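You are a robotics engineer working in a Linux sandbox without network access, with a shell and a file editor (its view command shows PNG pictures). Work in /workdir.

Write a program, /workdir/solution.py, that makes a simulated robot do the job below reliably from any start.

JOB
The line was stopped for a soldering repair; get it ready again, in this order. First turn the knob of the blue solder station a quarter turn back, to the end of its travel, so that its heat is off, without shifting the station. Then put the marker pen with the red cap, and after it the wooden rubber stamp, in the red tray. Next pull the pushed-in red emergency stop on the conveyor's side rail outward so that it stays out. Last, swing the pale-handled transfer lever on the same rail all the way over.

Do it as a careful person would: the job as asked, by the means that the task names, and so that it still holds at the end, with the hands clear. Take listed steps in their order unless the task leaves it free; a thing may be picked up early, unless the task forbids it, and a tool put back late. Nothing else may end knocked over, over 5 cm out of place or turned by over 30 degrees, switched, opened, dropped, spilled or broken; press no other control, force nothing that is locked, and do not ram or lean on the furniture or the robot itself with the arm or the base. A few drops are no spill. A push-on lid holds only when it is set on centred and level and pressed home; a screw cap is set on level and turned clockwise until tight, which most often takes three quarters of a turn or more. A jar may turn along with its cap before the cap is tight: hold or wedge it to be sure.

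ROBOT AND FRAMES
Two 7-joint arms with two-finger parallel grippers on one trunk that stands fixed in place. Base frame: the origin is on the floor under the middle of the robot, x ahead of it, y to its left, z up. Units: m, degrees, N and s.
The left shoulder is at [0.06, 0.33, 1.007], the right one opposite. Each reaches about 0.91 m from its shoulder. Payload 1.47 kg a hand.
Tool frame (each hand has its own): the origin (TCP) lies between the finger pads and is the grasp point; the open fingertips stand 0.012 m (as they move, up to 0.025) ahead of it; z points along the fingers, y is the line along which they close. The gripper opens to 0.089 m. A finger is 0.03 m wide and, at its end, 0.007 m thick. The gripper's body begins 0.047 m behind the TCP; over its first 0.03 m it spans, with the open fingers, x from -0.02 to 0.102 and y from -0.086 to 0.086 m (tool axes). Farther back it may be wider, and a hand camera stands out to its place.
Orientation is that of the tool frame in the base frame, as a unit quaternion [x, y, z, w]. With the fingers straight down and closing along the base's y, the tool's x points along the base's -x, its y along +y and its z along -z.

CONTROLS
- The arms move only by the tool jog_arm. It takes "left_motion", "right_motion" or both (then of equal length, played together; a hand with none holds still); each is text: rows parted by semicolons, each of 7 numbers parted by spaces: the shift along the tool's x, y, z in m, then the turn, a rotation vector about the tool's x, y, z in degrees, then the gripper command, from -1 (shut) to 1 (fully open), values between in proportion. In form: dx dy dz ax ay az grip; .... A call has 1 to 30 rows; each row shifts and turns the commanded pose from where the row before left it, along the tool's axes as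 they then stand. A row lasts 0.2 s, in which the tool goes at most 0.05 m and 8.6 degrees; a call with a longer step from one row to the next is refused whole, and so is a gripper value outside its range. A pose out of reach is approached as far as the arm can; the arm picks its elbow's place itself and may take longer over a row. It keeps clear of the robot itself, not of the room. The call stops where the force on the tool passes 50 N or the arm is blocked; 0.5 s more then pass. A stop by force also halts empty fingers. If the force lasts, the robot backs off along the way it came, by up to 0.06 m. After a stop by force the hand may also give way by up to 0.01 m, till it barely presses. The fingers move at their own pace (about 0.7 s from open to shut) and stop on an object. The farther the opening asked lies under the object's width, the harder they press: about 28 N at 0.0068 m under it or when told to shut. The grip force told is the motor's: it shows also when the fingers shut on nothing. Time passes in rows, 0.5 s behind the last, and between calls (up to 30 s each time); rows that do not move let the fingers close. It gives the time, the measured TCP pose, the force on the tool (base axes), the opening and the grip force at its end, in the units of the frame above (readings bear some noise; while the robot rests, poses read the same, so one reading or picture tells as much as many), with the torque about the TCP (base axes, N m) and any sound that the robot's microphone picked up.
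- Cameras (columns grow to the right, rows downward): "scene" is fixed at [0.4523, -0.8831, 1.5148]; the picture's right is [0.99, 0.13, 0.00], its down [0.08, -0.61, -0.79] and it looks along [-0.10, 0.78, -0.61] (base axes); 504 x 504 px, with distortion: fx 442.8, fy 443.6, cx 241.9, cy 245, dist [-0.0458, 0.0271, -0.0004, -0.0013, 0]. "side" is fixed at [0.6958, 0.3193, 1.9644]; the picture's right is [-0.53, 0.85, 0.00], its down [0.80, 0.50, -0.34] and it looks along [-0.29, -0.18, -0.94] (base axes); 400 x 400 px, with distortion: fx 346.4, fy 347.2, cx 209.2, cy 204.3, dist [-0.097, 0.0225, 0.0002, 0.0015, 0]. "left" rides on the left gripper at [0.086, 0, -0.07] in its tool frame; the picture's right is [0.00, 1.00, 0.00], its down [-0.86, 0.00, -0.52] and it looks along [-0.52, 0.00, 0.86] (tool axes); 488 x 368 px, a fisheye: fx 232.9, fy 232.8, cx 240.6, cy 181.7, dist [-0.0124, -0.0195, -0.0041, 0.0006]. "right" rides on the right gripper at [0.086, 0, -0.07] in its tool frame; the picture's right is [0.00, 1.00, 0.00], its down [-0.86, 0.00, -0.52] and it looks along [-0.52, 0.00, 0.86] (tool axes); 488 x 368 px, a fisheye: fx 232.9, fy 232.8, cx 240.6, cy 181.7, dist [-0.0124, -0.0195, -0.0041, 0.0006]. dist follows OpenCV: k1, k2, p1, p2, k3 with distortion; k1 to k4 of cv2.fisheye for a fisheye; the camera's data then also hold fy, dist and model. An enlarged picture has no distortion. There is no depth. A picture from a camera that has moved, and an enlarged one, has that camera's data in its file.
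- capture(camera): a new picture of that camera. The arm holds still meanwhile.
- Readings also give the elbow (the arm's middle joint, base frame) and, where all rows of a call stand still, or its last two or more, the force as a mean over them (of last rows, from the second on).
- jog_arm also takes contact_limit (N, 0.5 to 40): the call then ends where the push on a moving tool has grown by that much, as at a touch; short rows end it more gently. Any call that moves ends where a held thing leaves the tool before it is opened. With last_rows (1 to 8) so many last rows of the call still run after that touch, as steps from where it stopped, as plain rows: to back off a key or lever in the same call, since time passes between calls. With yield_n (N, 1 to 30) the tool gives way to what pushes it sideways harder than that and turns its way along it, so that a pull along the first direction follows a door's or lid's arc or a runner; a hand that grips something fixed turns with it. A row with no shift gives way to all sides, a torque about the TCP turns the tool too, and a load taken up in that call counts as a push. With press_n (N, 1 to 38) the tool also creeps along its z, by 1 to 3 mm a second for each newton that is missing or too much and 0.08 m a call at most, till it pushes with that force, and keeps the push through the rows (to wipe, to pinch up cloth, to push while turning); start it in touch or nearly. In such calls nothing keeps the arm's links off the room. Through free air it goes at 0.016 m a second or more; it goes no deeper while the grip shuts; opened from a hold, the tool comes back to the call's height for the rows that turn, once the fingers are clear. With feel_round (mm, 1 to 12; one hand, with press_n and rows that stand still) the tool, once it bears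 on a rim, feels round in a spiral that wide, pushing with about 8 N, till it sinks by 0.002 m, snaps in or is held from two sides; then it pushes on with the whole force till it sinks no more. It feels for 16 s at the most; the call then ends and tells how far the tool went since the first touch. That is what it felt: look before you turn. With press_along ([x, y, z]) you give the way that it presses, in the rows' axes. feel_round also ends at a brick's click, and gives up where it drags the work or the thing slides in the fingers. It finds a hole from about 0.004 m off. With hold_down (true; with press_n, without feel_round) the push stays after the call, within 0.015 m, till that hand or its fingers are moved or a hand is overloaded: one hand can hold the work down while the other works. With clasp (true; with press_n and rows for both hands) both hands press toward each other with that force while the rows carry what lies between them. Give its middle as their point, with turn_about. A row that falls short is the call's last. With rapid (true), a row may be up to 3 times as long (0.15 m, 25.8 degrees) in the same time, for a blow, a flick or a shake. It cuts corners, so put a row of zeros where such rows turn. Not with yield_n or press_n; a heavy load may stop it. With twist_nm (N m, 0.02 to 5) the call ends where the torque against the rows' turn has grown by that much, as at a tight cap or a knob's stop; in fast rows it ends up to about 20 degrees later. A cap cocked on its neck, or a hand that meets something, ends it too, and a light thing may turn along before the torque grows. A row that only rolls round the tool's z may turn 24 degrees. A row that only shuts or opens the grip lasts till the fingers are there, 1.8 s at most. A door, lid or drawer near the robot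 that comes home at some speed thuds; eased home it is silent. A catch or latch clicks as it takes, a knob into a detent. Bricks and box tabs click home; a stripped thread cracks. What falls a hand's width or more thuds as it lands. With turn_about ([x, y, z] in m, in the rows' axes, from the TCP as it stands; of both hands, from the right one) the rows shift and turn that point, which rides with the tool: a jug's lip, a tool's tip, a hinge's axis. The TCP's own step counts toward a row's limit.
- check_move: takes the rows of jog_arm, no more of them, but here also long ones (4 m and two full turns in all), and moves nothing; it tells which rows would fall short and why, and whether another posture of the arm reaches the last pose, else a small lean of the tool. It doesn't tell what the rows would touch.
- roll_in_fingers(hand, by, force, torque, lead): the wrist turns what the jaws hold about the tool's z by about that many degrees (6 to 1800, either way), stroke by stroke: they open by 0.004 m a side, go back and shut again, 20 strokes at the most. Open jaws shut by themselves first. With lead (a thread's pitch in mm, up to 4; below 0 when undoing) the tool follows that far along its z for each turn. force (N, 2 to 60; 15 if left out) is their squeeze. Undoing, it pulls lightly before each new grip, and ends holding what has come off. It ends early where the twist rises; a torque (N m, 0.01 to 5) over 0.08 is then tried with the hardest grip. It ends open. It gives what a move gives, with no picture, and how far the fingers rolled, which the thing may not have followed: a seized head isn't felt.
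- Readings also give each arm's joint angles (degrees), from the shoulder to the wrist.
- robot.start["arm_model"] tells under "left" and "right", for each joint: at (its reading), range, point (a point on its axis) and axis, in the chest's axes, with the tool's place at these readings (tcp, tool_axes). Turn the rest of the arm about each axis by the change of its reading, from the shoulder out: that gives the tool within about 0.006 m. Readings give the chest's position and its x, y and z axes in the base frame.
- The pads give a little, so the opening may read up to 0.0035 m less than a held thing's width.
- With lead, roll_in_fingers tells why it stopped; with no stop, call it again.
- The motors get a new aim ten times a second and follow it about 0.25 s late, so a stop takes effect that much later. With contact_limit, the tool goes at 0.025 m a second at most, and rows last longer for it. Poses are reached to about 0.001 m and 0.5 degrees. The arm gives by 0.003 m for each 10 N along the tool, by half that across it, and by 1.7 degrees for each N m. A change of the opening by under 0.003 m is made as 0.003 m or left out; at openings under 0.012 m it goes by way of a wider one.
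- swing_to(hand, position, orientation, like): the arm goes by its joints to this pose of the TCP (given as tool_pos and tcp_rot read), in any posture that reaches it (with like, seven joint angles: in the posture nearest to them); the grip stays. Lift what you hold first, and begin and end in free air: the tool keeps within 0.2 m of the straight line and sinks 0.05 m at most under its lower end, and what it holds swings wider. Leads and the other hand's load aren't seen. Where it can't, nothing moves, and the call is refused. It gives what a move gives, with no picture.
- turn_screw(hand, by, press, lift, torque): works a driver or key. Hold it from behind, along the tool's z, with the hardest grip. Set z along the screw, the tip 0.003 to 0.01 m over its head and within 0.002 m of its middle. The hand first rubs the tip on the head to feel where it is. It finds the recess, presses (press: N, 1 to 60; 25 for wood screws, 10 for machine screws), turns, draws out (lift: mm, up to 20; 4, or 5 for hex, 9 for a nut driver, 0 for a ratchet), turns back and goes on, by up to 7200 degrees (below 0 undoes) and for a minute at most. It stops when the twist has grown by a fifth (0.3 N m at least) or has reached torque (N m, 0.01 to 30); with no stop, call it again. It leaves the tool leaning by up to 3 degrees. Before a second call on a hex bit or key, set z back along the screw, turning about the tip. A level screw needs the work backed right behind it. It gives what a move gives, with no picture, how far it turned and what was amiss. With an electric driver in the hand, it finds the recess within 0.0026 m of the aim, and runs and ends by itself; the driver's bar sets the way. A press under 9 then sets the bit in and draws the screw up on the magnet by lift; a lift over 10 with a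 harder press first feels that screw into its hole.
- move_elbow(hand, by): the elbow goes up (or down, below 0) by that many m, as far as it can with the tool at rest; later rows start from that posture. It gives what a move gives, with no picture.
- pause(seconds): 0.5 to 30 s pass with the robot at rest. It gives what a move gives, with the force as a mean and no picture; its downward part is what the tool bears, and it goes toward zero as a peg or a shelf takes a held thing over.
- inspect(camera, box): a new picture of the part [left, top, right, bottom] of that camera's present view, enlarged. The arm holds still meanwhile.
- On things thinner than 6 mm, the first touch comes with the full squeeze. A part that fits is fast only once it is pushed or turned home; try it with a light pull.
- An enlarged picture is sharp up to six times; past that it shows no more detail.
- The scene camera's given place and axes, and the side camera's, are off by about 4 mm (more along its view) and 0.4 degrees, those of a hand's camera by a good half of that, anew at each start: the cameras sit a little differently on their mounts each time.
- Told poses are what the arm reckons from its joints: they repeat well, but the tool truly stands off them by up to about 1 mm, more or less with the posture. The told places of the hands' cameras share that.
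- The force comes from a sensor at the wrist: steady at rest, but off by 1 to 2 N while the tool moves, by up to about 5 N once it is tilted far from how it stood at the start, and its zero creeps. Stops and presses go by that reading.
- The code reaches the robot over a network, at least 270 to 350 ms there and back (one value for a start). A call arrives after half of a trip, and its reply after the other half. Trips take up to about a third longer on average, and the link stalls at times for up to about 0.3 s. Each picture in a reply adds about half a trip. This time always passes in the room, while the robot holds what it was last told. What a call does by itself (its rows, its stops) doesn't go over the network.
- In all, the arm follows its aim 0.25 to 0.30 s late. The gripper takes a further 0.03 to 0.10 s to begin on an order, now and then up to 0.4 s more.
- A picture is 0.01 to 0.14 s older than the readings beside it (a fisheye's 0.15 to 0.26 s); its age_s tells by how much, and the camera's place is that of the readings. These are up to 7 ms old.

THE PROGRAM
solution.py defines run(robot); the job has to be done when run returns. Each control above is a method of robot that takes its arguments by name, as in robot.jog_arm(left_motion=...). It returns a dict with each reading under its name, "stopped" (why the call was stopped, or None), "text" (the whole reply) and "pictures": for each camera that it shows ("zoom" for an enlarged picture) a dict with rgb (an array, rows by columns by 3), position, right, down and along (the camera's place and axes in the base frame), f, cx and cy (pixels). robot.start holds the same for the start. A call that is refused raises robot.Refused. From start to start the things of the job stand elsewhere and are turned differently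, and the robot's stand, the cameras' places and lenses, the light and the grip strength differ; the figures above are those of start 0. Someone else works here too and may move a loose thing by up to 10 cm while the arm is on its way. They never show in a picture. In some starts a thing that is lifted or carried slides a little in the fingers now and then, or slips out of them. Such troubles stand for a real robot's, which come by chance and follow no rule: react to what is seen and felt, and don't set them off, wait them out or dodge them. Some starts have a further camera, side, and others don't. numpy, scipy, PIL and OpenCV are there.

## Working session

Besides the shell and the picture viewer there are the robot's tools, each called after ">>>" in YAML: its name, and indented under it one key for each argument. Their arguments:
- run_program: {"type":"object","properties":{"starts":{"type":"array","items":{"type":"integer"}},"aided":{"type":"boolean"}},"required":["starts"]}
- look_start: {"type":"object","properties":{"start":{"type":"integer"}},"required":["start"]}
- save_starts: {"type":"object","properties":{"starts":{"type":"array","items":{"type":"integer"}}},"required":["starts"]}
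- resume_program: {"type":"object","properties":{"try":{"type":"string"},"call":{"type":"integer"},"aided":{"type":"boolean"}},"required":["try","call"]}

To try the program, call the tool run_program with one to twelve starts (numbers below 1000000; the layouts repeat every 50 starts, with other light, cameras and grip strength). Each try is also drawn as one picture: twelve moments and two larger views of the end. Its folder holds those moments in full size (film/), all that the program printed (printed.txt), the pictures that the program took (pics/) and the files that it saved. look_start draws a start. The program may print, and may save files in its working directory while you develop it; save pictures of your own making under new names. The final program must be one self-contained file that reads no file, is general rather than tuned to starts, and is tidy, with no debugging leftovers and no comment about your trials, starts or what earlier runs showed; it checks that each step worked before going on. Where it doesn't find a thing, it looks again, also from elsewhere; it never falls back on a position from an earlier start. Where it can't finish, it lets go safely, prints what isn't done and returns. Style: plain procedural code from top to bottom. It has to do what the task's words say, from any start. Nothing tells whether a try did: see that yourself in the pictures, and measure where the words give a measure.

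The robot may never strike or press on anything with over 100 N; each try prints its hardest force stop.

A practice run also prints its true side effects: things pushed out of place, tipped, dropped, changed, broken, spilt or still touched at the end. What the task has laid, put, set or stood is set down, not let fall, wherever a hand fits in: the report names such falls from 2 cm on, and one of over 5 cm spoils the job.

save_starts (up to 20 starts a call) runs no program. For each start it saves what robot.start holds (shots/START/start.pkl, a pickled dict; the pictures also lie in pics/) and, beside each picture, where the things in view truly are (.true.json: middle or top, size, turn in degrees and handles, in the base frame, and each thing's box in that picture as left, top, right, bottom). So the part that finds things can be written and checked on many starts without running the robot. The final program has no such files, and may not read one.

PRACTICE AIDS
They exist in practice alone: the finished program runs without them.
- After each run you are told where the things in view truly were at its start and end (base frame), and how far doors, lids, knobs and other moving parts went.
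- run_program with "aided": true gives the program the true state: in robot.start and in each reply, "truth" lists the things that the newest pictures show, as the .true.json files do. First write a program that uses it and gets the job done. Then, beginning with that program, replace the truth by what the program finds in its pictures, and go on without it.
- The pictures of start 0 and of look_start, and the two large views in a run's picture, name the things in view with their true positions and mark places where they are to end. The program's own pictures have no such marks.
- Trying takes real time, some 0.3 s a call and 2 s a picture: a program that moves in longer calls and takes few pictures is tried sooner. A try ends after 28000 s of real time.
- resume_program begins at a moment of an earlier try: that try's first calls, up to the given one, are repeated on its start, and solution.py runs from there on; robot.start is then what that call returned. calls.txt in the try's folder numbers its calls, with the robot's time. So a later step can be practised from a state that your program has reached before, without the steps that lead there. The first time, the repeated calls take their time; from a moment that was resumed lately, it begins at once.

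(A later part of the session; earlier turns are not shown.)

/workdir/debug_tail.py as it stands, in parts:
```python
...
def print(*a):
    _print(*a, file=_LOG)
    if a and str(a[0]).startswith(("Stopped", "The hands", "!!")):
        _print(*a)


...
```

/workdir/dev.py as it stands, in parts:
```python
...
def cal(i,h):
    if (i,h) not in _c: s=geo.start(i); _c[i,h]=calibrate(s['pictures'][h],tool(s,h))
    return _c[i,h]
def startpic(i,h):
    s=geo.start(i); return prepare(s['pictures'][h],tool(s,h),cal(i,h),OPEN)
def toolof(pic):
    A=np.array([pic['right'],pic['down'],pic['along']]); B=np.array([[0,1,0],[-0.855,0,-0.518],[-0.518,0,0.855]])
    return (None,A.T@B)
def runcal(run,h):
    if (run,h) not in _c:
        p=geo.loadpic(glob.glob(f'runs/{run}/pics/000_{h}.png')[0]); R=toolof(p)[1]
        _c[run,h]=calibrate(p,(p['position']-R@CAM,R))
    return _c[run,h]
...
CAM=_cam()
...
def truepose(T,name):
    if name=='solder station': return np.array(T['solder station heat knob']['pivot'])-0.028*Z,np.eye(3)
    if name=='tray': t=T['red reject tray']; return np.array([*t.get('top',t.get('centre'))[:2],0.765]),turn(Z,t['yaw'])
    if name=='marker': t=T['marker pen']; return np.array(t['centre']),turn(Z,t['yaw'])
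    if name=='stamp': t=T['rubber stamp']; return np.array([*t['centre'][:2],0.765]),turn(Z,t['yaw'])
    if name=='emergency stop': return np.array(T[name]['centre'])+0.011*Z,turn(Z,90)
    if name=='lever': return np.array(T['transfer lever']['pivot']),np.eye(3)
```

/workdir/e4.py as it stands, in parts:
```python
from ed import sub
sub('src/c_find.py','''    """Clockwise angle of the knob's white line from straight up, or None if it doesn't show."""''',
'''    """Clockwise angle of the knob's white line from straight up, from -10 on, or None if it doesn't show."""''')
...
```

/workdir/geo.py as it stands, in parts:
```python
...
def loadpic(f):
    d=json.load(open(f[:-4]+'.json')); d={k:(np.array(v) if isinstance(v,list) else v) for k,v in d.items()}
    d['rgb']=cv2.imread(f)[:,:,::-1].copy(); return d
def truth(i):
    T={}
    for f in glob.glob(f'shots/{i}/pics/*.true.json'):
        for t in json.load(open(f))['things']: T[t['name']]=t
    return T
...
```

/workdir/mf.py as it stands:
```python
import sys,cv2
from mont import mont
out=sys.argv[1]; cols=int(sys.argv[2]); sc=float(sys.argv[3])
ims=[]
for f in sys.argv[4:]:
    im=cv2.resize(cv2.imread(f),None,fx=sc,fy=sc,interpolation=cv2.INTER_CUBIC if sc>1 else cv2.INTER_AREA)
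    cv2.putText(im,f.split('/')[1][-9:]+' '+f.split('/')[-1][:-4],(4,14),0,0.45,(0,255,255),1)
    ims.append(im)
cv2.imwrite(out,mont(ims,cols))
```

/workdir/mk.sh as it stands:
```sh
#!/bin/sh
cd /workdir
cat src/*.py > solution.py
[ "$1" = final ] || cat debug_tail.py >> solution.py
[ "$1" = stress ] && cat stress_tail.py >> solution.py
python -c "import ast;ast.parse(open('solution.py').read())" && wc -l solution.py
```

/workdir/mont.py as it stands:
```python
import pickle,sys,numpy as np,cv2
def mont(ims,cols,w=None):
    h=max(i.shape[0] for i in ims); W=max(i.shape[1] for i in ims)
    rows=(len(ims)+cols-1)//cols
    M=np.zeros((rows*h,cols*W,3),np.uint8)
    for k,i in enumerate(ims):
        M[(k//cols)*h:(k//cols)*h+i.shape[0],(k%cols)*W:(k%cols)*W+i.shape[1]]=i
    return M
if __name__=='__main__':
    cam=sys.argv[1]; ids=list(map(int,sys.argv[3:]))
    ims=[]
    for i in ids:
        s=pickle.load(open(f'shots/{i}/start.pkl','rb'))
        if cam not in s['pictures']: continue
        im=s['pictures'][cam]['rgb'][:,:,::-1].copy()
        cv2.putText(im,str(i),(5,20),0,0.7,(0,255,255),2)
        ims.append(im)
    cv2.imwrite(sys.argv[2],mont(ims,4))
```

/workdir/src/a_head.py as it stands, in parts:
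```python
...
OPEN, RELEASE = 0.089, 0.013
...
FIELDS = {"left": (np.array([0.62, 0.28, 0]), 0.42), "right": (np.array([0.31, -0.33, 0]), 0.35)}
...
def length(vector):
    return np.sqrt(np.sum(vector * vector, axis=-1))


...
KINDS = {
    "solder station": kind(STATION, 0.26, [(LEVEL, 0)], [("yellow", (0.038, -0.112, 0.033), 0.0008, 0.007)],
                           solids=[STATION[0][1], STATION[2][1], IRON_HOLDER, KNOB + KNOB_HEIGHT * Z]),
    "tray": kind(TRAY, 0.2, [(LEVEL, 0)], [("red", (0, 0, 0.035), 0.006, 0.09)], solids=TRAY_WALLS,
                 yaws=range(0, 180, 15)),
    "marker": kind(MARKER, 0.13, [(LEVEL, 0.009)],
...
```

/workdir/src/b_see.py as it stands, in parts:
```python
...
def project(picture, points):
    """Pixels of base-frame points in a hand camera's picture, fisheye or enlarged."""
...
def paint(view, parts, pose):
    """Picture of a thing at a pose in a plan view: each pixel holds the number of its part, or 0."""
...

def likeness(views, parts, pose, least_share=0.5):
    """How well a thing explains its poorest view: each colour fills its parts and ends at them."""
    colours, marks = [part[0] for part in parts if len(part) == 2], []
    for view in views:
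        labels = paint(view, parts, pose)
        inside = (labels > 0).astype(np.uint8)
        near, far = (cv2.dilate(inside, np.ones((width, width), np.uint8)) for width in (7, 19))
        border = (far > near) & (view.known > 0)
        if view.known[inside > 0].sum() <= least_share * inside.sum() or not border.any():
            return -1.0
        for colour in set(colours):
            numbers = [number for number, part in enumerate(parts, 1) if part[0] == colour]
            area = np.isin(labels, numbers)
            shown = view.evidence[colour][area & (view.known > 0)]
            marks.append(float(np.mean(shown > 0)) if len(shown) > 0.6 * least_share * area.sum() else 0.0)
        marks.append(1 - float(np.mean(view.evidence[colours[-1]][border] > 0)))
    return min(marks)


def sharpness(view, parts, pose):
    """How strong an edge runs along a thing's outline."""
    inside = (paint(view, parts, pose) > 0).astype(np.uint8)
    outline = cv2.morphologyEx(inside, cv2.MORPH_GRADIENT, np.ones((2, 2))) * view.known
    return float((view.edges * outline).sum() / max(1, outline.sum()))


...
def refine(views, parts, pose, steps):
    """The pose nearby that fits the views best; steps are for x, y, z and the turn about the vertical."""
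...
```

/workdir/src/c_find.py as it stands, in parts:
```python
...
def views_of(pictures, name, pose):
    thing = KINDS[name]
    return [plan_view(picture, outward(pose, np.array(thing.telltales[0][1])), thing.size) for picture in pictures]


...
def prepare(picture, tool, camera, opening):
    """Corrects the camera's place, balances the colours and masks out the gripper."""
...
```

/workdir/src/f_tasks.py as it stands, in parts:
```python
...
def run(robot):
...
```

>>> save_starts:
  starts: [5040,5041,5042,5043,5044,5045,5046,5047,5048,5049,5050,5051,5052,5053,5054,5055,5056,5057,5058,5059]

```text
shots/5040: start.pkl, pics/000_scene.true.json, pics/000_right.true.json, pics/000_left.true.json, pics/000_side.true.json
shots/5041: start.pkl, pics/000_scene.true.json, pics/000_right.true.json, pics/000_left.true.json, pics/000_side.true.json
shots/5042: start.pkl, pics/000_scene.true.json, pics/000_right.true.json, pics/000_left.true.json, pics/000_side.true.json
shots/5043: start.pkl, pics/000_scene.true.json, pics/000_right.true.json, pics/000_left.true.json, pics/000_side.true.json
shots/5044: start.pkl, pics/000_scene.true.json, pics/000_right.true.json, pics/000_left.true.json, pics/000_side.true.json
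shots/5045: start.pkl, pics/000_scene.true.json, pics/000_right.true.json, pics/000_left.true.json, pics/000_side.true.json
shots/5046: start.pkl, pics/000_scene.true.json, pics/000_right.true.json, pics/000_left.true.json, pics/000_side.true.json
shots/5047: start.pkl, pics/000_scene.true.json, pics/000_right.true.json, pics/000_left.true.json, pics/000_side.true.json
shots/5048: start.pkl, pics/000_scene.true.json, pics/000_right.true.json, pics/000_left.true.json, pics/000_side.true.json
shots/5049: start.pkl, pics/000_scene.true.json, pics/000_right.true.json, pics/000_left.true.json, pics/000_side.true.json
shots/5050: start.pkl, pics/000_scene.true.json, pics/000_right.true.json, pics/000_left.true.json, pics/000_side.true.json
shots/5051: start.pkl, pics/000_scene.true.json, pics/000_right.true.json, pics/000_left.true.json, pics/000_side.true.json
shots/5052: start.pkl, pics/000_scene.true.json, pics/000_right.true.json, pics/000_left.true.json, pics/000_side.true.json
shots/5053: start.pkl, pics/000_scene.true.json, pics/000_right.true.json, pics/000_left.true.json, pics/000_side.true.json
shots/5054: start.pkl, pics/000_scene.true.json, pics/000_right.true.json, pics/000_left.true.json, pics/000_side.true.json
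shots/5055: start.pkl, pics/000_scene.true.json, pics/000_right.true.json, pics/000_left.true.json, pics/000_side.true.json
shots/5056: start.pkl, pics/000_scene.true.json, pics/000_right.true.json, pics/000_left.true.json, pics/000_side.true.json
shots/5057: start.pkl, pics/000_scene.true.json, pics/000_right.true.json, pics/000_left.true.json, pics/000_side.true.json
shots/5058: start.pkl, pics/000_scene.true.json, pics/000_right.true.json, pics/000_left.true.json, pics/000_side.true.json
shots/5059: start.pkl, pics/000_scene.true.json, pics/000_right.true.json, pics/000_left.true.json, pics/000_side.true.json
```

```bash
cd /workdir && cat > x2.py <<'E'
# colour of bench and things over many starts
from dev import *
from multiprocessing import Pool
cv2.setNumThreads(1)
ids=sorted(int(d) for d in os.listdir('shots'))
def marks(view,parts,pose):
    labels=paint(view,parts,pose); inside=(labels>0).astype(np.uint8)
    near,far=(cv2.dilate(inside,np.ones((w,w),np.uint8)) for w in (7,19)); border=(far>near)&(view.known>0)
    return labels,border,view.known[inside>0].mean() if inside.any() else 0
def rgbof(view,pic):
    o=(np.arange(view.size)-(view.size-1)/2)*view.step
    c,r=project(pic,view.centre+o[:,None,None]*X+o[None,:,None]*Y)
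    return cv2.remap(pic['balanced'],c.astype(np.float32),r.astype(np.float32),cv2.INTER_LINEAR)
def st(px):
    l=np.log(px+0.02); return [np.median(l[:,0]-l[:,1]),np.median(l[:,1]-l[:,2]),np.median(px.max(axis=1))]
def one(i):
    T=geo.truth(i); p=startpic(i,'left'); out={'i':i,'white':cal(i,'left').white}
    for name,k in (('marker',3),('stamp',1)):
        try: pose=truepose(T,name)
        except KeyError: continue
        v=views_of([p],name,pose)[0]; labels,border,kn=marks(v,KINDS[name].parts,pose)
        if kn<0.9: continue
        rgb=rgbof(v,p); m=cv2.erode((labels==k).astype(np.uint8),np.ones((3,3)))>0
        if m.sum()<5: continue
        out[name]=st(rgb[m])+st(rgb[border])+[likeness([v],KINDS[name].parts,refine([v],KINDS[name].parts,pose,(0.003,0.003,0,2)))]
    return out
if __name__=='__main__':
    with Pool(2) as p: R=p.map(one,ids)
    pickle.dump(R,open('x2.pkl','wb'))
    for name in ('marker','stamp'):
        A=np.array([[r['i']]+r[name] for r in R if name in r]); print(name,len(A),'id, thing warm golden bright, border warm golden bright, like')
        print(np.percentile(A,[0,5,25,50,75,95,100],axis=0)[:,1:].round(3))
        print(A[np.argsort(A[:,-1])[:8]].round(3))
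E
OMP_NUM_THREADS=1 python x2.py
```

```text
marker 80 id, thing warm golden bright, border warm golden bright, like
[[-0.012 -0.003  0.993  0.038  0.092  0.677  0.686]
 [-0.003  0.002  1.08   0.043  0.097  0.735  0.847]
 [ 0.003  0.012  1.187  0.048  0.104  0.863  0.888]
 [ 0.006  0.017  1.254  0.052  0.11   0.898  0.91 ]
 [ 0.013  0.023  1.307  0.056  0.117  0.936  0.925]
 [ 0.021  0.034  1.354  0.061  0.126  0.98   0.944]
 [ 0.043  0.037  1.444  0.067  0.13   1.012  0.952]]
[[   0.       0.023    0.037    1.084    0.06     0.121    0.696    0.686]
 [5033.       0.007    0.021    1.115    0.059    0.116    0.797    0.795]
 [5000.       0.025    0.037    1.114    0.057    0.121    0.764    0.814]
 [5017.       0.014    0.021    1.071    0.049    0.102    1.012    0.842]
 [5035.       0.043    0.021    1.271    0.052    0.107    0.977    0.848]
 [  17.       0.016    0.034    1.136    0.051    0.114    0.964    0.856]
 [5050.       0.014    0.019    1.138    0.054    0.106    0.894    0.856]
 [5056.       0.01     0.023    1.107    0.054    0.119    0.782    0.858]]
stamp 78 id, thing warm golden bright, border warm golden bright, like
[[0.136 0.182 0.731 0.038 0.091 0.727 0.723]
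 [0.149 0.203 0.929 0.044 0.097 0.817 0.794]
 [0.163 0.218 1.027 0.05  0.105 0.885 0.84 ]
 [0.17  0.23  1.063 0.054 0.112 0.942 0.886]
 [0.176 0.235 1.096 0.058 0.118 0.986 0.924]
 [0.184 0.251 1.144 0.066 0.127 1.054 0.945]
 [0.208 0.262 1.262 0.086 0.13  1.165 0.955]]
[[5022.       0.165    0.221    1.262    0.056    0.099    0.985    0.723]
 [5021.       0.145    0.182    1.06     0.048    0.1      1.165    0.78 ]
 [5001.       0.167    0.231    1.103    0.06     0.124    0.967    0.781]
 [5010.       0.136    0.184    0.98     0.047    0.1      0.968    0.791]
 [5034.       0.149    0.205    1.136    0.058    0.108    1.097    0.795]
 [5043.       0.175    0.215    0.86     0.066    0.12     0.727    0.799]
 [5050.       0.159    0.226    1.071    0.047    0.104    1.015    0.805]
 [5058.       0.154    0.208    1.073    0.047    0.104    1.014    0.812]]
```

```bash
cd /workdir && cat > x3.py <<'E'
# colour of bench and things in all run pictures where the thing is still at its start pose
from dev import *
from multiprocessing import Pool
from x2 import marks,rgbof,st
cv2.setNumThreads(1)
def pic(run,f,w=0.06):
    p=geo.loadpic(f); R=toolof(p)[1]
    return prepare(p,(p['position']-R@CAM,R),runcal(run,'left'),w)
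def one(run):
    s=int(run.split('start')[1].split('_')[0]); T=geo.truth(5000+s%50); res=[]
    for f in sorted(glob.glob(f'runs/{run}/pics/*_left.png')):
        p=pic(run,f); rgb=p['rgb'].astype(float); w=np.median(rgb[-18:-2,194:294],axis=(0,1))/runcal(run,'left').white
        out={'run':run,'n':int(os.path.basename(f)[:3]),'grip':[np.log(w[0]/w[1]),np.log(w[1]/w[2])]}
        for name,k in (('marker',3),('stamp',1)):
            pose=truepose(T,name); parts=KINDS[name].parts
            v=views_of([p],name,pose)[0]; labels,border,kn=marks(v,parts,pose)
            if kn<0.9 or not border.any(): continue
            col=parts[1][0]
            if np.mean(v.evidence[col][labels==2]>0)<(0.4 if name=='marker' else 0.15): continue
            pose=refine([v],parts,pose,(0.003,0.003,0,2)); labels,border,kn=marks(v,parts,pose)
            im=rgbof(v,p); m=cv2.erode((labels==k).astype(np.uint8),np.ones((3,3)))>0
            if m.sum()<5: continue
            out[name]=st(im[m])+st(im[border])+[np.mean(v.evidence[parts[k-1][0]][labels==k]>0),1-np.mean(v.evidence[parts[k-1][0]][border]>0),likeness([v],parts,pose)]
            out[name+'pose']=pose
        res.append(out)
    return res
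if __name__=='__main__':
    runs=sorted(r for r in os.listdir('runs') if os.path.exists(f'runs/{r}/pics/000_left.png') and int(r[:3])>=8)
    with Pool(2) as p: R=sum(p.map(one,runs),[])
    pickle.dump(R,open('x3.pkl','wb'))
    for name in ('marker','stamp'):
        Q=[r for r in R if name in r]
        A=np.array([r[name]+r['grip'] for r in Q]); print(name,len(A),'thing warm golden bright, border warm golden bright, fill, border, like, grip warm golden')
        print(np.percentile(A,[0,1,5,25,50,75,95,99,100],axis=0).round(3))
        for i in [i for i in np.argsort(A[:,8]) if Q[i]['run']!='023_start437'][:25]: print(Q[i]['run'],Q[i]['n'],A[i].round(3))
E
time OMP_NUM_THREADS=1 python x3.py
```

```text
marker 858 thing warm golden bright, border warm golden bright, fill, border, like, grip warm golden
[[-0.028 -0.027  0.946  0.009  0.048  0.598  0.667  0.343  0.343 -0.081 -0.058]
 [-0.027 -0.008  1.07   0.01   0.049  0.646  0.759  0.358  0.358 -0.02  -0.015]
 [-0.018 -0.004  1.118  0.022  0.068  0.717  0.867  0.802  0.734 -0.007 -0.005]
 [-0.     0.011  1.213  0.047  0.102  0.846  0.929  1.     0.889 -0.     0.   ]
 [ 0.005  0.018  1.258  0.051  0.109  0.887  0.958  1.     0.913  0.003  0.008]
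 [ 0.01   0.023  1.317  0.056  0.115  0.932  0.978  1.     0.929  0.012  0.019]
 [ 0.018  0.029  1.434  0.063  0.124  1.008  0.994  1.     0.954  0.033  0.033]
 [ 0.031  0.036  1.56   0.069  0.129  1.057  1.     1.     0.97   0.052  0.054]
 [ 0.068  0.045  1.725  0.103  0.138  1.082  1.     1.     0.987  0.072  0.077]]
014_start67 7 [0.031 0.028 1.108 0.049 0.103 1.018 0.836 1.    0.661 0.002 0.022]
020_start35 8 [0.023 0.007 1.243 0.103 0.098 0.833 0.667 0.972 0.667 0.003 0.011]
016_start112 30 [-0.008  0.     1.447  0.061  0.138  0.69   0.942  1.     0.68   0.006  0.008]
012_start0 0 [ 0.023  0.036  1.087  0.06   0.121  0.696  0.687  1.     0.687 -0.     0.   ]
011_start0 0 [ 0.023  0.036  1.087  0.06   0.121  0.696  0.687  1.     0.687 -0.     0.   ]
023_start1035 7 [0.007 0.029 1.309 0.081 0.102 0.856 0.71  0.974 0.71  0.008 0.014]
014_start69 8 [0.025 0.029 1.161 0.044 0.106 0.935 0.724 1.    0.724 0.004 0.016]
009_start17 6 [0.037 0.039 1.134 0.053 0.115 1.    0.726 1.    0.726 0.007 0.021]
020_start33 0 [ 0.026  0.036  1.078  0.061  0.118  0.814  0.737  1.     0.735 -0.     0.   ]
020_start33 3 [ 0.026  0.036  1.1    0.062  0.12   0.818  0.752  1.     0.737  0.004 -0.008]
014_start67 3 [ 0.018  0.027  1.173  0.048  0.106  1.063  0.919  1.     0.74  -0.007  0.006]
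015_start67 0 [0.019 0.029 1.151 0.048 0.105 1.059 0.907 1.    0.745 0.    0.   ]
014_start67 0 [0.019 0.029 1.151 0.048 0.105 1.059 0.907 1.    0.745 0.    0.   ]
023_start746 60 [0.011 0.045 0.946 0.033 0.059 0.925 0.764 0.747 0.747 0.049 0.036]
012_start7 10 [ 0.004  0.021  1.098  0.054  0.111  0.816  0.946  1.     0.761 -0.016  0.   ]
011_start7 10 [ 0.002  0.024  1.075  0.053  0.108  0.838  0.938  1.     0.761 -0.02  -0.005]
010_start12 32 [-0.002  0.002  1.39   0.052  0.107  0.769  1.     1.     0.764 -0.001 -0.001]
016_start117 7 [ 0.031  0.028  1.111  0.045  0.111  0.971  0.811  1.     0.777 -0.003  0.024]
014_start101 33 [0.01  0.023 1.324 0.058 0.124 0.791 0.785 0.994 0.785 0.015 0.018]
018_start28 37 [0.005 0.024 1.272 0.054 0.1   0.809 0.895 0.79  0.79  0.052 0.035]
008_start8 5 [0.037 0.027 1.215 0.054 0.106 0.914 0.793 1.    0.793 0.009 0.01 ]
014_start102 8 [0.012 0.024 1.29  0.049 0.106 0.999 0.794 1.    0.794 0.012 0.021]
013_start58 8 [ 0.013 -0.     1.449  0.048  0.107  1.048  0.795  1.     0.795  0.008  0.015]
021_start47 7 [0.018 0.034 1.28  0.053 0.119 1.043 0.799 1.    0.799 0.007 0.024]
022_start47 7 [0.02  0.034 1.284 0.052 0.117 1.051 0.802 1.    0.802 0.007 0.024]
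stamp 1283 thing warm golden bright, border warm golden bright, fill, border, like, grip warm golden
[[ 0.018  0.039  0.247 -0.001  0.022  0.263  0.     0.412 -1.    -0.081 -0.046]
 [ 0.062  0.104  0.792  0.024  0.068  0.666  0.     0.947  0.406 -0.025 -0.025]
 [ 0.149  0.188  0.913  0.041  0.093  0.789  0.593  0.984  0.721 -0.01  -0.009]
 [ 0.167  0.222  0.997  0.047  0.105  0.87   0.743  1.     0.864 -0.     0.   ]
 [ 0.173  0.234  1.043  0.051  0.111  0.913  0.813  1.     0.905  0.005  0.011]
 [ 0.181  0.244  1.087  0.056  0.117  0.968  0.863  1.     0.93   0.013  0.02 ]
 [ 0.192  0.255  1.165  0.066  0.125  1.061  0.92   1.     0.959  0.035  0.033]
 [ 0.217  0.259  1.272  0.076  0.131  1.184  0.953  1.     0.976  0.055  0.049]
 [ 1.394  0.266  1.415  0.245  0.209  1.66   0.999  1.     0.988  0.082  0.066]]
012_start2 46 [ 0.018  0.04   0.247  0.04   0.096  1.04   0.     1.    -1.     0.     0.011]
011_start3 102 [ 0.043  0.09   0.953  0.043  0.088  0.34   0.     1.    -1.     0.009  0.003]
012_start2 60 [0.039 0.094 1.054 0.038 0.096 1.038 0.    1.    0.    0.006 0.01 ]
012_start11 60 [0.05  0.114 0.995 0.057 0.117 0.965 0.    1.    0.    0.007 0.001]
012_start7 62 [ 0.055  0.122  0.944  0.05   0.119  0.97   0.     1.     0.    -0.007  0.002]
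013_start66 62 [0.043 0.101 1.001 0.046 0.101 0.955 0.    1.    0.    0.001 0.005]
011_start6 90 [0.058 0.118 0.842 0.05  0.104 0.97  0.    0.921 0.    0.002 0.001]
009_start19 60 [0.045 0.101 0.991 0.044 0.1   0.992 0.    1.    0.    0.001 0.002]
013_start66 65 [ 0.047  0.117  0.944  0.044  0.11   0.966  0.     1.     0.     0.001 -0.006]
015_start60 96 [ 0.033  0.11   0.99   0.035  0.112  0.991  0.     1.     0.    -0.003  0.017]
015_start60 93 [ 0.034  0.115  1.001  0.036  0.11   1.003  0.     1.     0.    -0.004  0.007]
013_start64 8 [0.106 0.144 1.127 0.044 0.1   1.134 0.181 1.    0.333 0.007 0.005]
010_start50 7 [0.15  0.2   1.142 0.048 0.104 1.095 0.627 1.    0.378 0.006 0.013]
018_start28 61 [0.18  0.238 1.403 0.176 0.209 0.781 0.999 0.412 0.412 0.01  0.009]
020_start35 8 [1.267 0.076 1.106 0.077 0.099 1.001 0.    0.992 0.449 0.003 0.011]
011_start8 106 [0.164 0.114 0.866 0.053 0.092 0.94  0.142 0.942 0.458 0.028 0.025]
023_start1035 7 [1.289 0.069 1.075 0.075 0.117 1.047 0.009 0.987 0.489 0.008 0.014]
011_start4 108 [0.067 0.121 0.803 0.057 0.117 0.86  0.025 0.93  0.511 0.004 0.005]
018_start25 32 [ 0.052  0.047  0.335  0.043  0.111  0.665  0.227  1.     0.512 -0.002  0.014]
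012_start5 86 [0.072 0.118 0.65  0.056 0.105 0.883 0.151 0.921 0.52  0.007 0.001]
011_start4 94 [ 0.076  0.129  0.812  0.058  0.121  0.837  0.303  0.9    0.542  0.003 -0.002]
021_start48 8 [ 0.898  0.08   1.415  0.058  0.111  1.254  0.065  0.998  0.556 -0.003  0.032]
020_start35 37 [1.319 0.065 1.182 0.245 0.076 0.978 0.    1.    0.561 0.024 0.011]
017_start115 31 [ 0.063  0.067  0.347  0.055  0.112  0.901  0.378  0.995  0.566 -0.001  0.015]
023_start848 7 [1.133 0.107 1.305 0.064 0.109 1.139 0.07  1.    0.593 0.003 0.003]
numpy/_core/fromnumeric.py:3860: RuntimeWarning: Mean of empty slice.
  return _methods._mean(a, axis=axis, dtype=dtype,
numpy/_core/_methods.py:144: RuntimeWarning: invalid value encountered in scalar divide
  ret = ret.dtype.type(ret / rcount)
numpy/_core/fromnumeric.py:3860: RuntimeWarning: Mean of empty slice.
  return _methods._mean(a, axis=axis, dtype=dtype,
numpy/_core/_methods.py:144: RuntimeWarning: invalid value encountered in scalar divide
  ret = ret.dtype.type(ret / rcount)

real	1m0.369s
user	1m50.987s
sys	0m1.340s
```

```bash
cd /workdir && cp -r src src_bak5 && cat ed.py && (OMP_NUM_THREADS=1 python w5.py marker > v/w5_old.txt; cat v/w5_old.txt) && python - <<'E'
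s=open('src/b_see.py').read() if 'def likeness' in open('src/b_see.py').read() else None
f=[f for f in ('src/b_see.py','src/c_find.py') if 'def likeness' in open(f).read()][0]
s=open(f).read()
a=s.index('def likeness'); b=s.index('def sharpness')
s=s[:a]+'''def grown(mask, width):
    return cv2.dilate(mask.astype(np.uint8), np.ones((width, width), np.uint8)) > 0


def likeness(views, parts, pose, least_share=0.5):
    """How well a thing explains its poorest view: each colour fills its parts, and the first or the last
    colour ends at them, since the ground may look like the other."""
    colours, marks = [part[0] for part in parts if len(part) == 2], []
    for view in views:
        labels, known, endings = paint(view, parts, pose), view.known > 0, []
        if known[labels > 0].sum() <= least_share * np.sum(labels > 0):
            return -1.0
        for colour in set(colours):
            area = np.isin(labels, [number for number, part in enumerate(parts, 1) if part[0] == colour])
            shown, border = view.evidence[colour] > 0, grown(area, 19) & ~grown(labels, 7) & known
            marks.append(shown[area & known].mean() if known[area].sum() > 0.6 * least_share * area.sum() else 0.0)
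            if colour in (colours[0], colours[-1]) and border.any():
                endings.append(1 - shown[border].mean())
        marks.append(max(endings, default=-1.0))
    return min(marks)


'''+s[b:]
open(f,'w').write(s)
E
OMP_NUM_THREADS=1 python w5.py marker; python x1.py | grep -v "^   "
```

```text
def sub(f,a,b):
    s=open(f).read(); assert s.count(a)==1,(f,a,s.count(a)); open(f,'w').write(s.replace(a,b))
marker 499 visible 437 visible but none 19
err [ 2.2007  6.618  40.885 ]
   010_start12 67 look<find<put_in_tray [[0.816, 0.258, 0.778], 173.0, 0] vis False err 42 [0.8577 0.2517 0.778 ] 0.90
   010_start5 54 look<pick<put_in_tray [[0.664, 0.081, 0.778], -5.0, 0] vis True err 38 [0.6263 0.086  0.778 ] 0.91
   013_start53 51 look<find<pick [[0.713, 0.484, 0.778], -179.0, 0] vis True err 202 [0.8228 0.6533 0.774 ] 0.74
   013_start55 52 look<find<pick [[0.663, 0.08, 0.778], -5.0, 0] vis True err 39 [0.6239 0.0854 0.778 ] 0.82
   013_start55 54 look<pick<put_in_tray [[0.663, 0.08, 0.778], -5.0, 0] vis True err 40 [0.6234 0.0874 0.778 ] 0.68
   013_start58 53 look<pick<put_in_tray [[0.691, 0.38, 0.778], -165.0, 0] vis False err 152 [0.5579 0.4542 0.774 ] 0.66
   013_start62 66 look<find<put_in_tray [[0.817, 0.258, 0.778], 173.0, 0] vis False err 41 [0.8574 0.2519 0.778 ] 0.99
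   013_start65 60 look<pick<put_in_tray [[0.733, 0.15, 0.778], -47.0, 0] vis True err 39 [0.7078 0.1803 0.778 ] 0.56
   013_start65 78 look<find<put_in_tray [[0.733, 0.15, 0.778], -47.0, 0] vis True err 41 [0.703  0.1778 0.778 ] 0.80
   013_start65 88 look<find<put_in_tray [[0.733, 0.15, 0.778], -47.0, 0] vis True err 43 [0.7014 0.1786 0.778 ] 0.78
   013_start65 107 look<find<put_in_tray [[0.733, 0.15, 0.778], -47.0, 0] vis True err 42 [0.7028 0.1796 0.778 ] 0.79
   013_start65 117 look<find<put_in_tray [[0.733, 0.15, 0.778], -47.0, 0] vis True err 41 [0.7027 0.178  0.778 ] 0.79
   013_start65 126 look<find<put_in_tray [[0.733, 0.15, 0.778], -47.0, 0] vis True err 40 [0.7036 0.1771 0.778 ] 0.76
   013_start65 136 look<find<put_in_tray [[0.733, 0.15, 0.778], -47.0, 0] vis True err 40 [0.7028 0.1762 0.778 ] 0.76
   013_start65 154 look<find<put_in_tray [[0.733, 0.15, 0.778], -47.0, 0] vis True err 41 [0.7034 0.1784 0.778 ] 0.81
   013_start65 163 look<find<put_in_tray [[0.733, 0.15, 0.778], -47.0, 0] vis True err 41 [0.7028 0.1771 0.778 ] 0.78
   013_start65 172 look<find<put_in_tray [[0.733, 0.15, 0.778], -47.0, 0] vis True err 41 [0.7028 0.1781 0.778 ] 0.78
   014_start105 51 look<find<pick [[0.664, 0.08, 0.778], -5.0, 0] vis True err 38 [0.6267 0.086  0.778 ] 0.88
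   014_start105 53 look<pick<put_in_tray [[0.664, 0.08, 0.778], -5.0, 0] vis True err 37 [0.628  0.0872 0.778 ] 0.75
   014_start68 49 look<pick<put_in_tray [[0.741, 0.343, 0.779], 82.0, 90] vis True err 38 [0.7371 0.3048 0.778 ] 0.93
   016_start108 52 look<pick<put_in_tray [[0.693, 0.378, 0.778], -165.0, 0] vis True err 105 [0.7957 0.3549 0.774 ] 0.59
   016_start108 64 look<find<put_in_tray [[0.693, 0.378, 0.778], -165.0, 0] vis True err 42 [0.7337 0.3878 0.778 ] 0.69
   016_start113 54 look<pick<put_in_tray [[0.733, 0.387, 0.778], 6.0, 0] vis True err 39 [0.6938 0.3825 0.778 ] 0.77
   016_start114 51 look<find<pick [[0.762, 0.33, 0.778], -101.0, 0] vis False err 185 [0.6481 0.4754 0.774 ] 0.74
   016_start114 53 look<pick<put_in_tray [[0.762, 0.33, 0.778], -101.0, 0] vis False err 107 [0.66   0.3605 0.774 ] 0.80
marker 499 visible 437 visible but none 20
err [ 2.1942  6.5651 40.6631]
   010_start12 67 look<find<put_in_tray [[0.816, 0.258, 0.778], 173.0, 0] vis False err 42 [0.8577 0.2517 0.778 ] 0.90
   010_start5 54 look<pick<put_in_tray [[0.664, 0.081, 0.778], -5.0, 0] vis True err 38 [0.6263 0.086  0.778 ] 0.91
   013_start53 51 look<find<pick [[0.713, 0.484, 0.778], -179.0, 0] vis True err 202 [0.8228 0.6533 0.774 ] 0.58
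   013_start55 52 look<find<pick [[0.663, 0.08, 0.778], -5.0, 0] vis True err 39 [0.6239 0.0854 0.778 ] 0.82
   013_start55 54 look<pick<put_in_tray [[0.663, 0.08, 0.778], -5.0, 0] vis True err 40 [0.6234 0.0874 0.778 ] 0.68
   013_start58 53 look<pick<put_in_tray [[0.691, 0.38, 0.778], -165.0, 0] vis False err 152 [0.5579 0.4542 0.774 ] 0.66
   013_start62 66 look<find<put_in_tray [[0.817, 0.258, 0.778], 173.0, 0] vis False err 41 [0.8574 0.2519 0.778 ] 0.99
   013_start65 60 look<pick<put_in_tray [[0.733, 0.15, 0.778], -47.0, 0] vis True err 39 [0.7078 0.1803 0.778 ] 0.56
   013_start65 78 look<find<put_in_tray [[0.733, 0.15, 0.778], -47.0, 0] vis True err 41 [0.703  0.1778 0.778 ] 0.80
   013_start65 88 look<find<put_in_tray [[0.733, 0.15, 0.778], -47.0, 0] vis True err 43 [0.7014 0.1786 0.778 ] 0.78
   013_start65 107 look<find<put_in_tray [[0.733, 0.15, 0.778], -47.0, 0] vis True err 42 [0.7028 0.1796 0.778 ] 0.79
   013_start65 117 look<find<put_in_tray [[0.733, 0.15, 0.778], -47.0, 0] vis True err 41 [0.7027 0.178  0.778 ] 0.79
   013_start65 126 look<find<put_in_tray [[0.733, 0.15, 0.778], -47.0, 0] vis True err 40 [0.7036 0.1771 0.778 ] 0.76
   013_start65 136 look<find<put_in_tray [[0.733, 0.15, 0.778], -47.0, 0] vis True err 40 [0.7028 0.1762 0.778 ] 0.76
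   013_start65 154 look<find<put_in_tray [[0.733, 0.15, 0.778], -47.0, 0] vis True err 41 [0.7034 0.1784 0.778 ] 0.81
   013_start65 163 look<find<put_in_tray [[0.733, 0.15, 0.778], -47.0, 0] vis True err 41 [0.7028 0.1771 0.778 ] 0.78
   013_start65 172 look<find<put_in_tray [[0.733, 0.15, 0.778], -47.0, 0] vis True err 41 [0.7028 0.1781 0.778 ] 0.78
   014_start105 51 look<find<pick [[0.664, 0.08, 0.778], -5.0, 0] vis True err 38 [0.6267 0.086  0.778 ] 0.88
   014_start105 53 look<pick<put_in_tray [[0.664, 0.08, 0.778], -5.0, 0] vis True err 37 [0.628  0.0872 0.778 ] 0.75
   014_start68 49 look<pick<put_in_tray [[0.741, 0.343, 0.779], 82.0, 90] vis True err 38 [0.7371 0.3048 0.778 ] 0.93
   016_start108 64 look<find<put_in_tray [[0.693, 0.378, 0.778], -165.0, 0] vis True err 42 [0.7337 0.3878 0.778 ] 0.69
   016_start113 54 look<pick<put_in_tray [[0.733, 0.387, 0.778], 6.0, 0] vis True err 39 [0.6938 0.3825 0.778 ] 0.77
   016_start114 51 look<find<pick [[0.762, 0.33, 0.778], -101.0, 0] vis False err 185 [0.6481 0.4754 0.774 ] 0.74
   016_start114 53 look<pick<put_in_tray [[0.762, 0.33, 0.778], -101.0, 0] vis False err 107 [0.6597 0.3607 0.774 ] 0.69
namespace(offset=array([-0.0022,  0.0018,  0.0071]), white=array([1.    , 0.9811, 0.9686], dtype=float32), middle=(240.6, 181.7))
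35 [0.307  0.1501 0.774 ] 90.0
35 [0.307  0.1508 0.774 ] 90.0 0.9678510998307953 {'red1': 0.93, 'red2': 0.97, 'white3': 0.99, 'border': 0.57, 'known': 1.0}
37 [0.307  0.1501 0.774 ] 90.0 0.9618573797678275 {'red1': 0.93, 'red2': 0.97, 'white3': 0.98, 'border': 0.37, 'known': 1.0}
44 [0.3063 0.15   0.774 ] 90.0
44 [0.3063 0.1498 0.774 ] 89.875 0.9525316455696202 {'red1': 0.87, 'red2': 0.97, 'white3': 1.0, 'border': 0.58, 'known': 1.0}
46 [0.3063 0.15   0.774 ] 90.0 0.9537953795379538 {'red1': 0.88, 'red2': 0.97, 'white3': 0.99, 'border': 0.36, 'known': 1.0}
```

```bash
cd /workdir && cat > x4.py <<'E'
from dev import *
from multiprocessing import Pool
cv2.setNumThreads(1)
OLD={}; exec(''.join(open(f).read() for f in sorted(glob.glob('/workdir/src_bak5/[a-f]_*.py'))),OLD)
def pic(run,f,h,w):
    p=geo.loadpic(f); R=toolof(p)[1]
    return prepare(p,(p['position']-R@CAM,R),runcal(run,h),w)
def one(run):
    s=int(run.split('start')[1].split('_')[0]); T=geo.truth(5000+s%50); res=[]
    for h,names in (('right',('emergency stop','lever')),('left',('solder station',))):
        fs=sorted(glob.glob(f'runs/{run}/pics/*_{h}.png'))
        for f in fs[:4]if h=='left' else fs[:-1]:
            p=pic(run,f,h,OPEN)
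            for name in names:
                rig=SimpleNamespace(bench=0.765,things={}); a=(p,name,rig,(FIELDS[h][0],LEVEL),FIELDS[h][1])
                t=truepose(T,name); r=[]
                for fn,lk in ((OLD['spot'],OLD['likeness']),(spot,likeness)):
                    q=fn(*a); r.append((np.nan,np.nan) if q is None else (length((q[0]-t[0])[:2]),lk(views_of([p],name,q),KINDS[name].parts,q)))
                res.append((name,run,os.path.basename(f),*r[0],*r[1]))
    return res
if __name__=='__main__':
    runs=sorted(r for r in os.listdir('runs') if os.path.exists(f'runs/{r}/pics/000_left.png') and int(r[:3])>=18)
    with Pool(2) as p: R=sum(p.map(one,runs),[])
    pickle.dump(R,open('x4.pkl','wb'))
    for name in ('solder station','emergency stop','lever'):
        Q=[r for r in R if r[0]==name]; A=np.array([r[3:] for r in Q])
        for k,t in ((0,'old'),(2,'new')): print(name,t,len(A),'right',(A[:,k]<0.03).sum(),'wrong',(A[:,k]>=0.03).sum(),'none',np.isnan(A[:,k]).sum(),'like pct',np.percentile(A[A[:,k]<0.03,k+1],[0,2,10,50]))
        for r,a in zip(Q,A):
            if (a[0]<0.03)!=(a[2]<0.03) or (a[0]>=0.03)!=(a[2]>=0.03): print('   ',r[1:3],a)
E
time OMP_NUM_THREADS=1 python x4.py
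```

```text
solder station old 180 right 157 wrong 0 none 23 like pct [0.614  0.716  0.7846 0.8325]
solder station new 180 right 157 wrong 0 none 23 like pct [0.614  0.716  0.7846 0.8325]
emergency stop old 264 right 187 wrong 0 none 77 like pct [0.673  0.7959 0.8385 0.9859]
emergency stop new 264 right 187 wrong 0 none 77 like pct [0.673  0.7959 0.8385 0.9859]
lever old 264 right 163 wrong 2 none 99 like pct [0.5379 0.9001 0.9418 0.9804]
lever new 264 right 163 wrong 2 none 99 like pct [0.5379 0.9001 0.9418 0.9804]
real	0m46.933s
user	1m26.140s
sys	0m1.767s
```

```bash
cd /workdir && for r in 265 642; do ls runs/023_start$r/pics/*left.png | xargs -n1 basename | tr '\n' ' '; echo; done; python mf.py v/a.png 5 0.7 $(ls runs/023_start265/pics/*left.png | tail -n +4); python mf.py v/b.png 5 0.7 $(ls runs/023_start642/pics/*left.png | tail -n +4)
```

```text
000_left.png 002_left.png 007_left.png 030_left.png 033_left.png 035_left.png 042_left.png 048_left.png 051_left.png 053_left.png 061_left.png 065_left.png 067_left.png 070_left.png 076_left.png 082_left.png 
000_left.png 003_left.png 008_left.png 031_left.png 034_left.png 036_left.png 045_left.png 048_left.png 050_left.png 057_left.png 063_left.png 066_left.png 068_left.png 073_left.png 079_left.png 
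```

View /workdir/v/a.png

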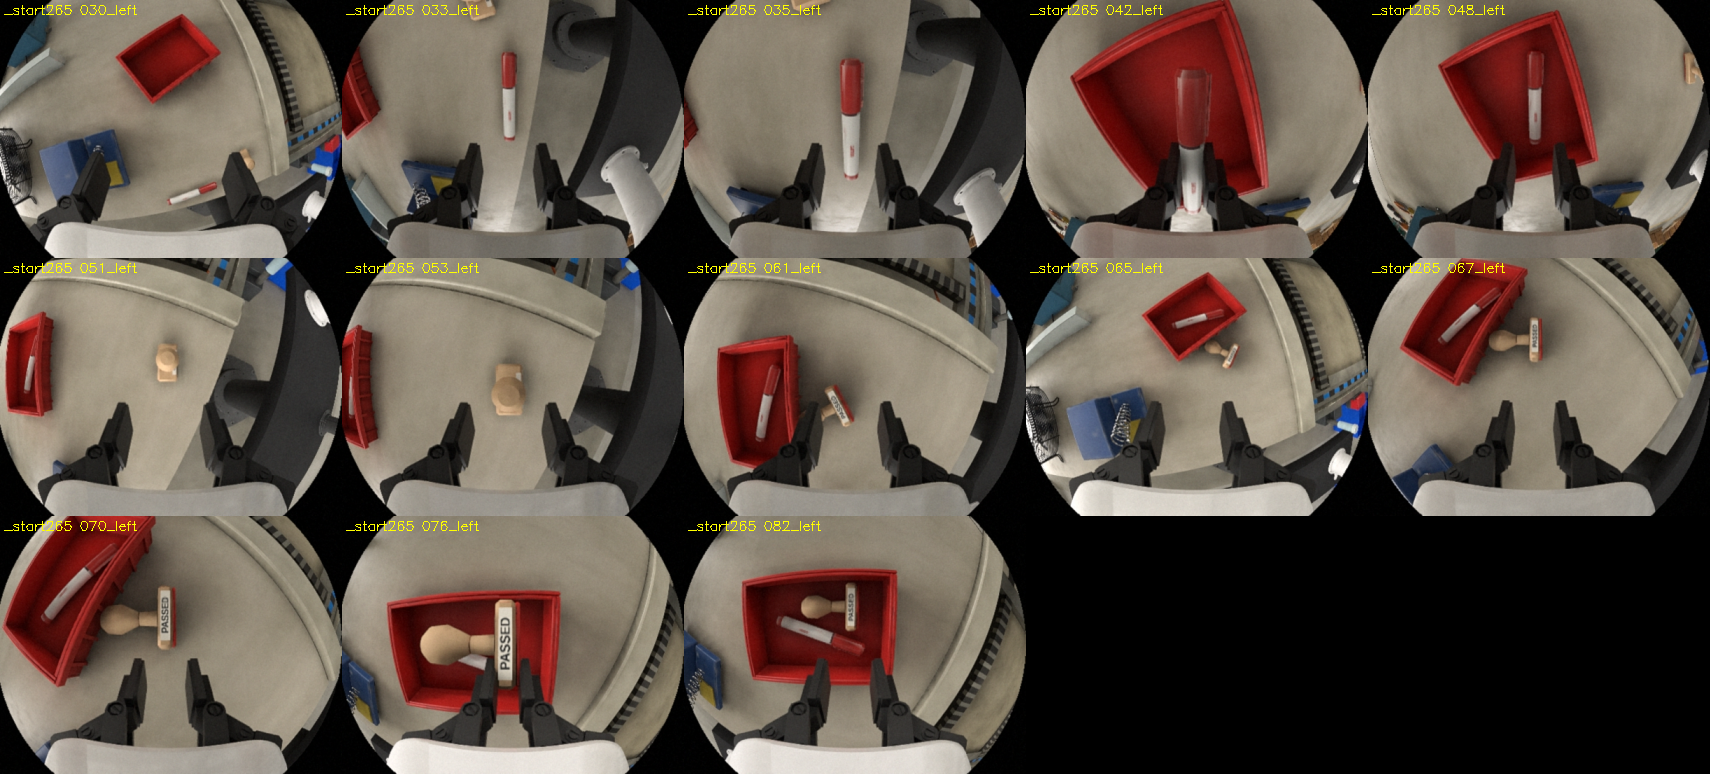

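View /workdir/v/b.png

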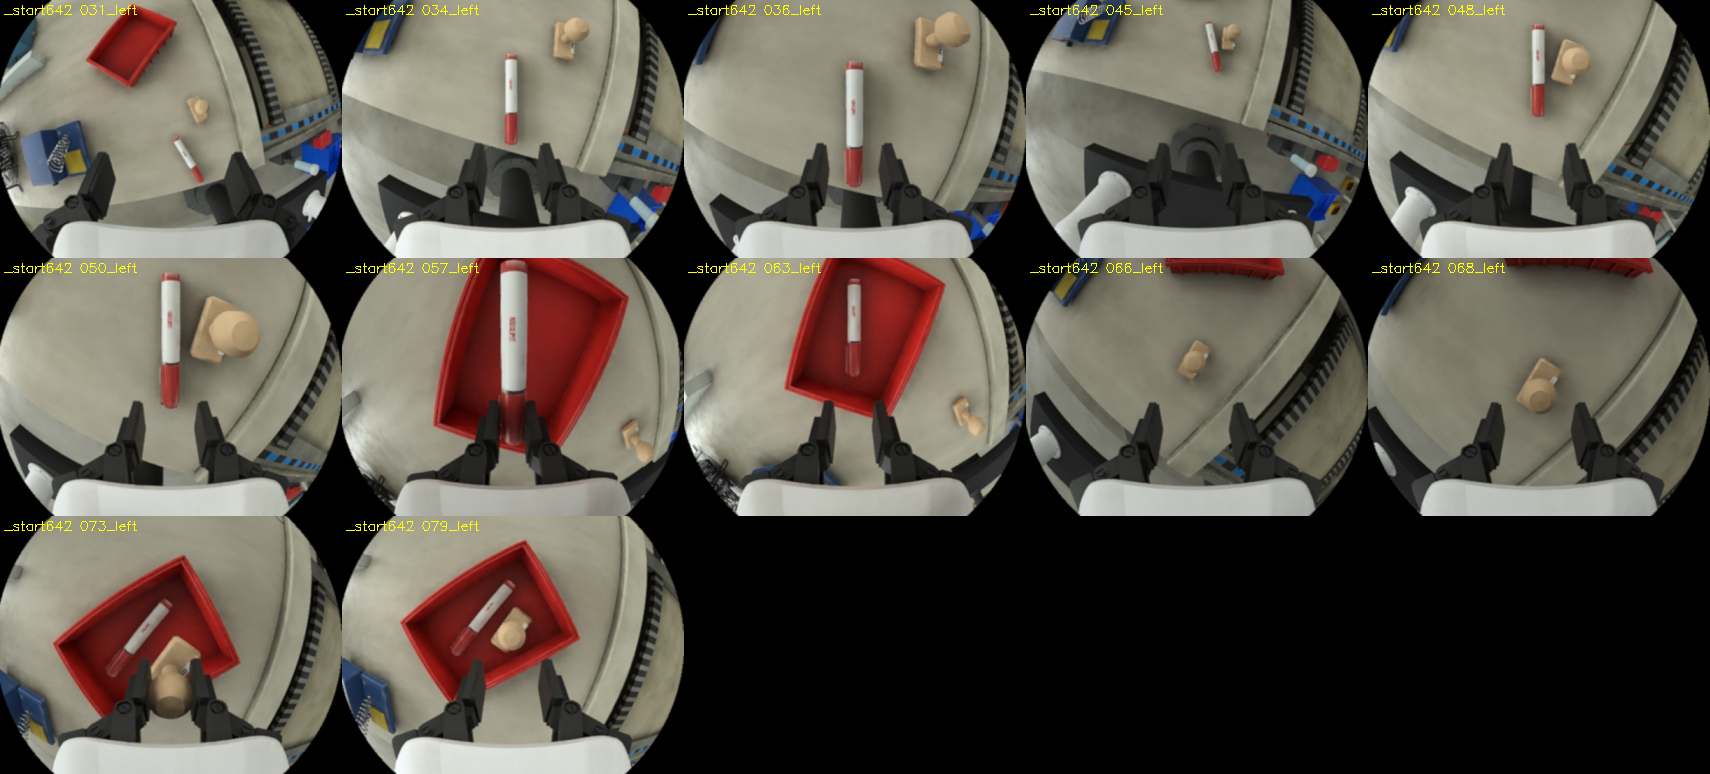

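```bash
cd /workdir && ./mk.sh final && awk 'length>120' solution.py | wc -l && python -m pyflakes solution.py 2>&1 | head; cp solution.py final_v3.py; md5sum solution.py
```

```text
1226 solution.py
0
python3.13: No module named pyflakes
22f4442fc91b24da3948e2acba696e41  solution.py
```

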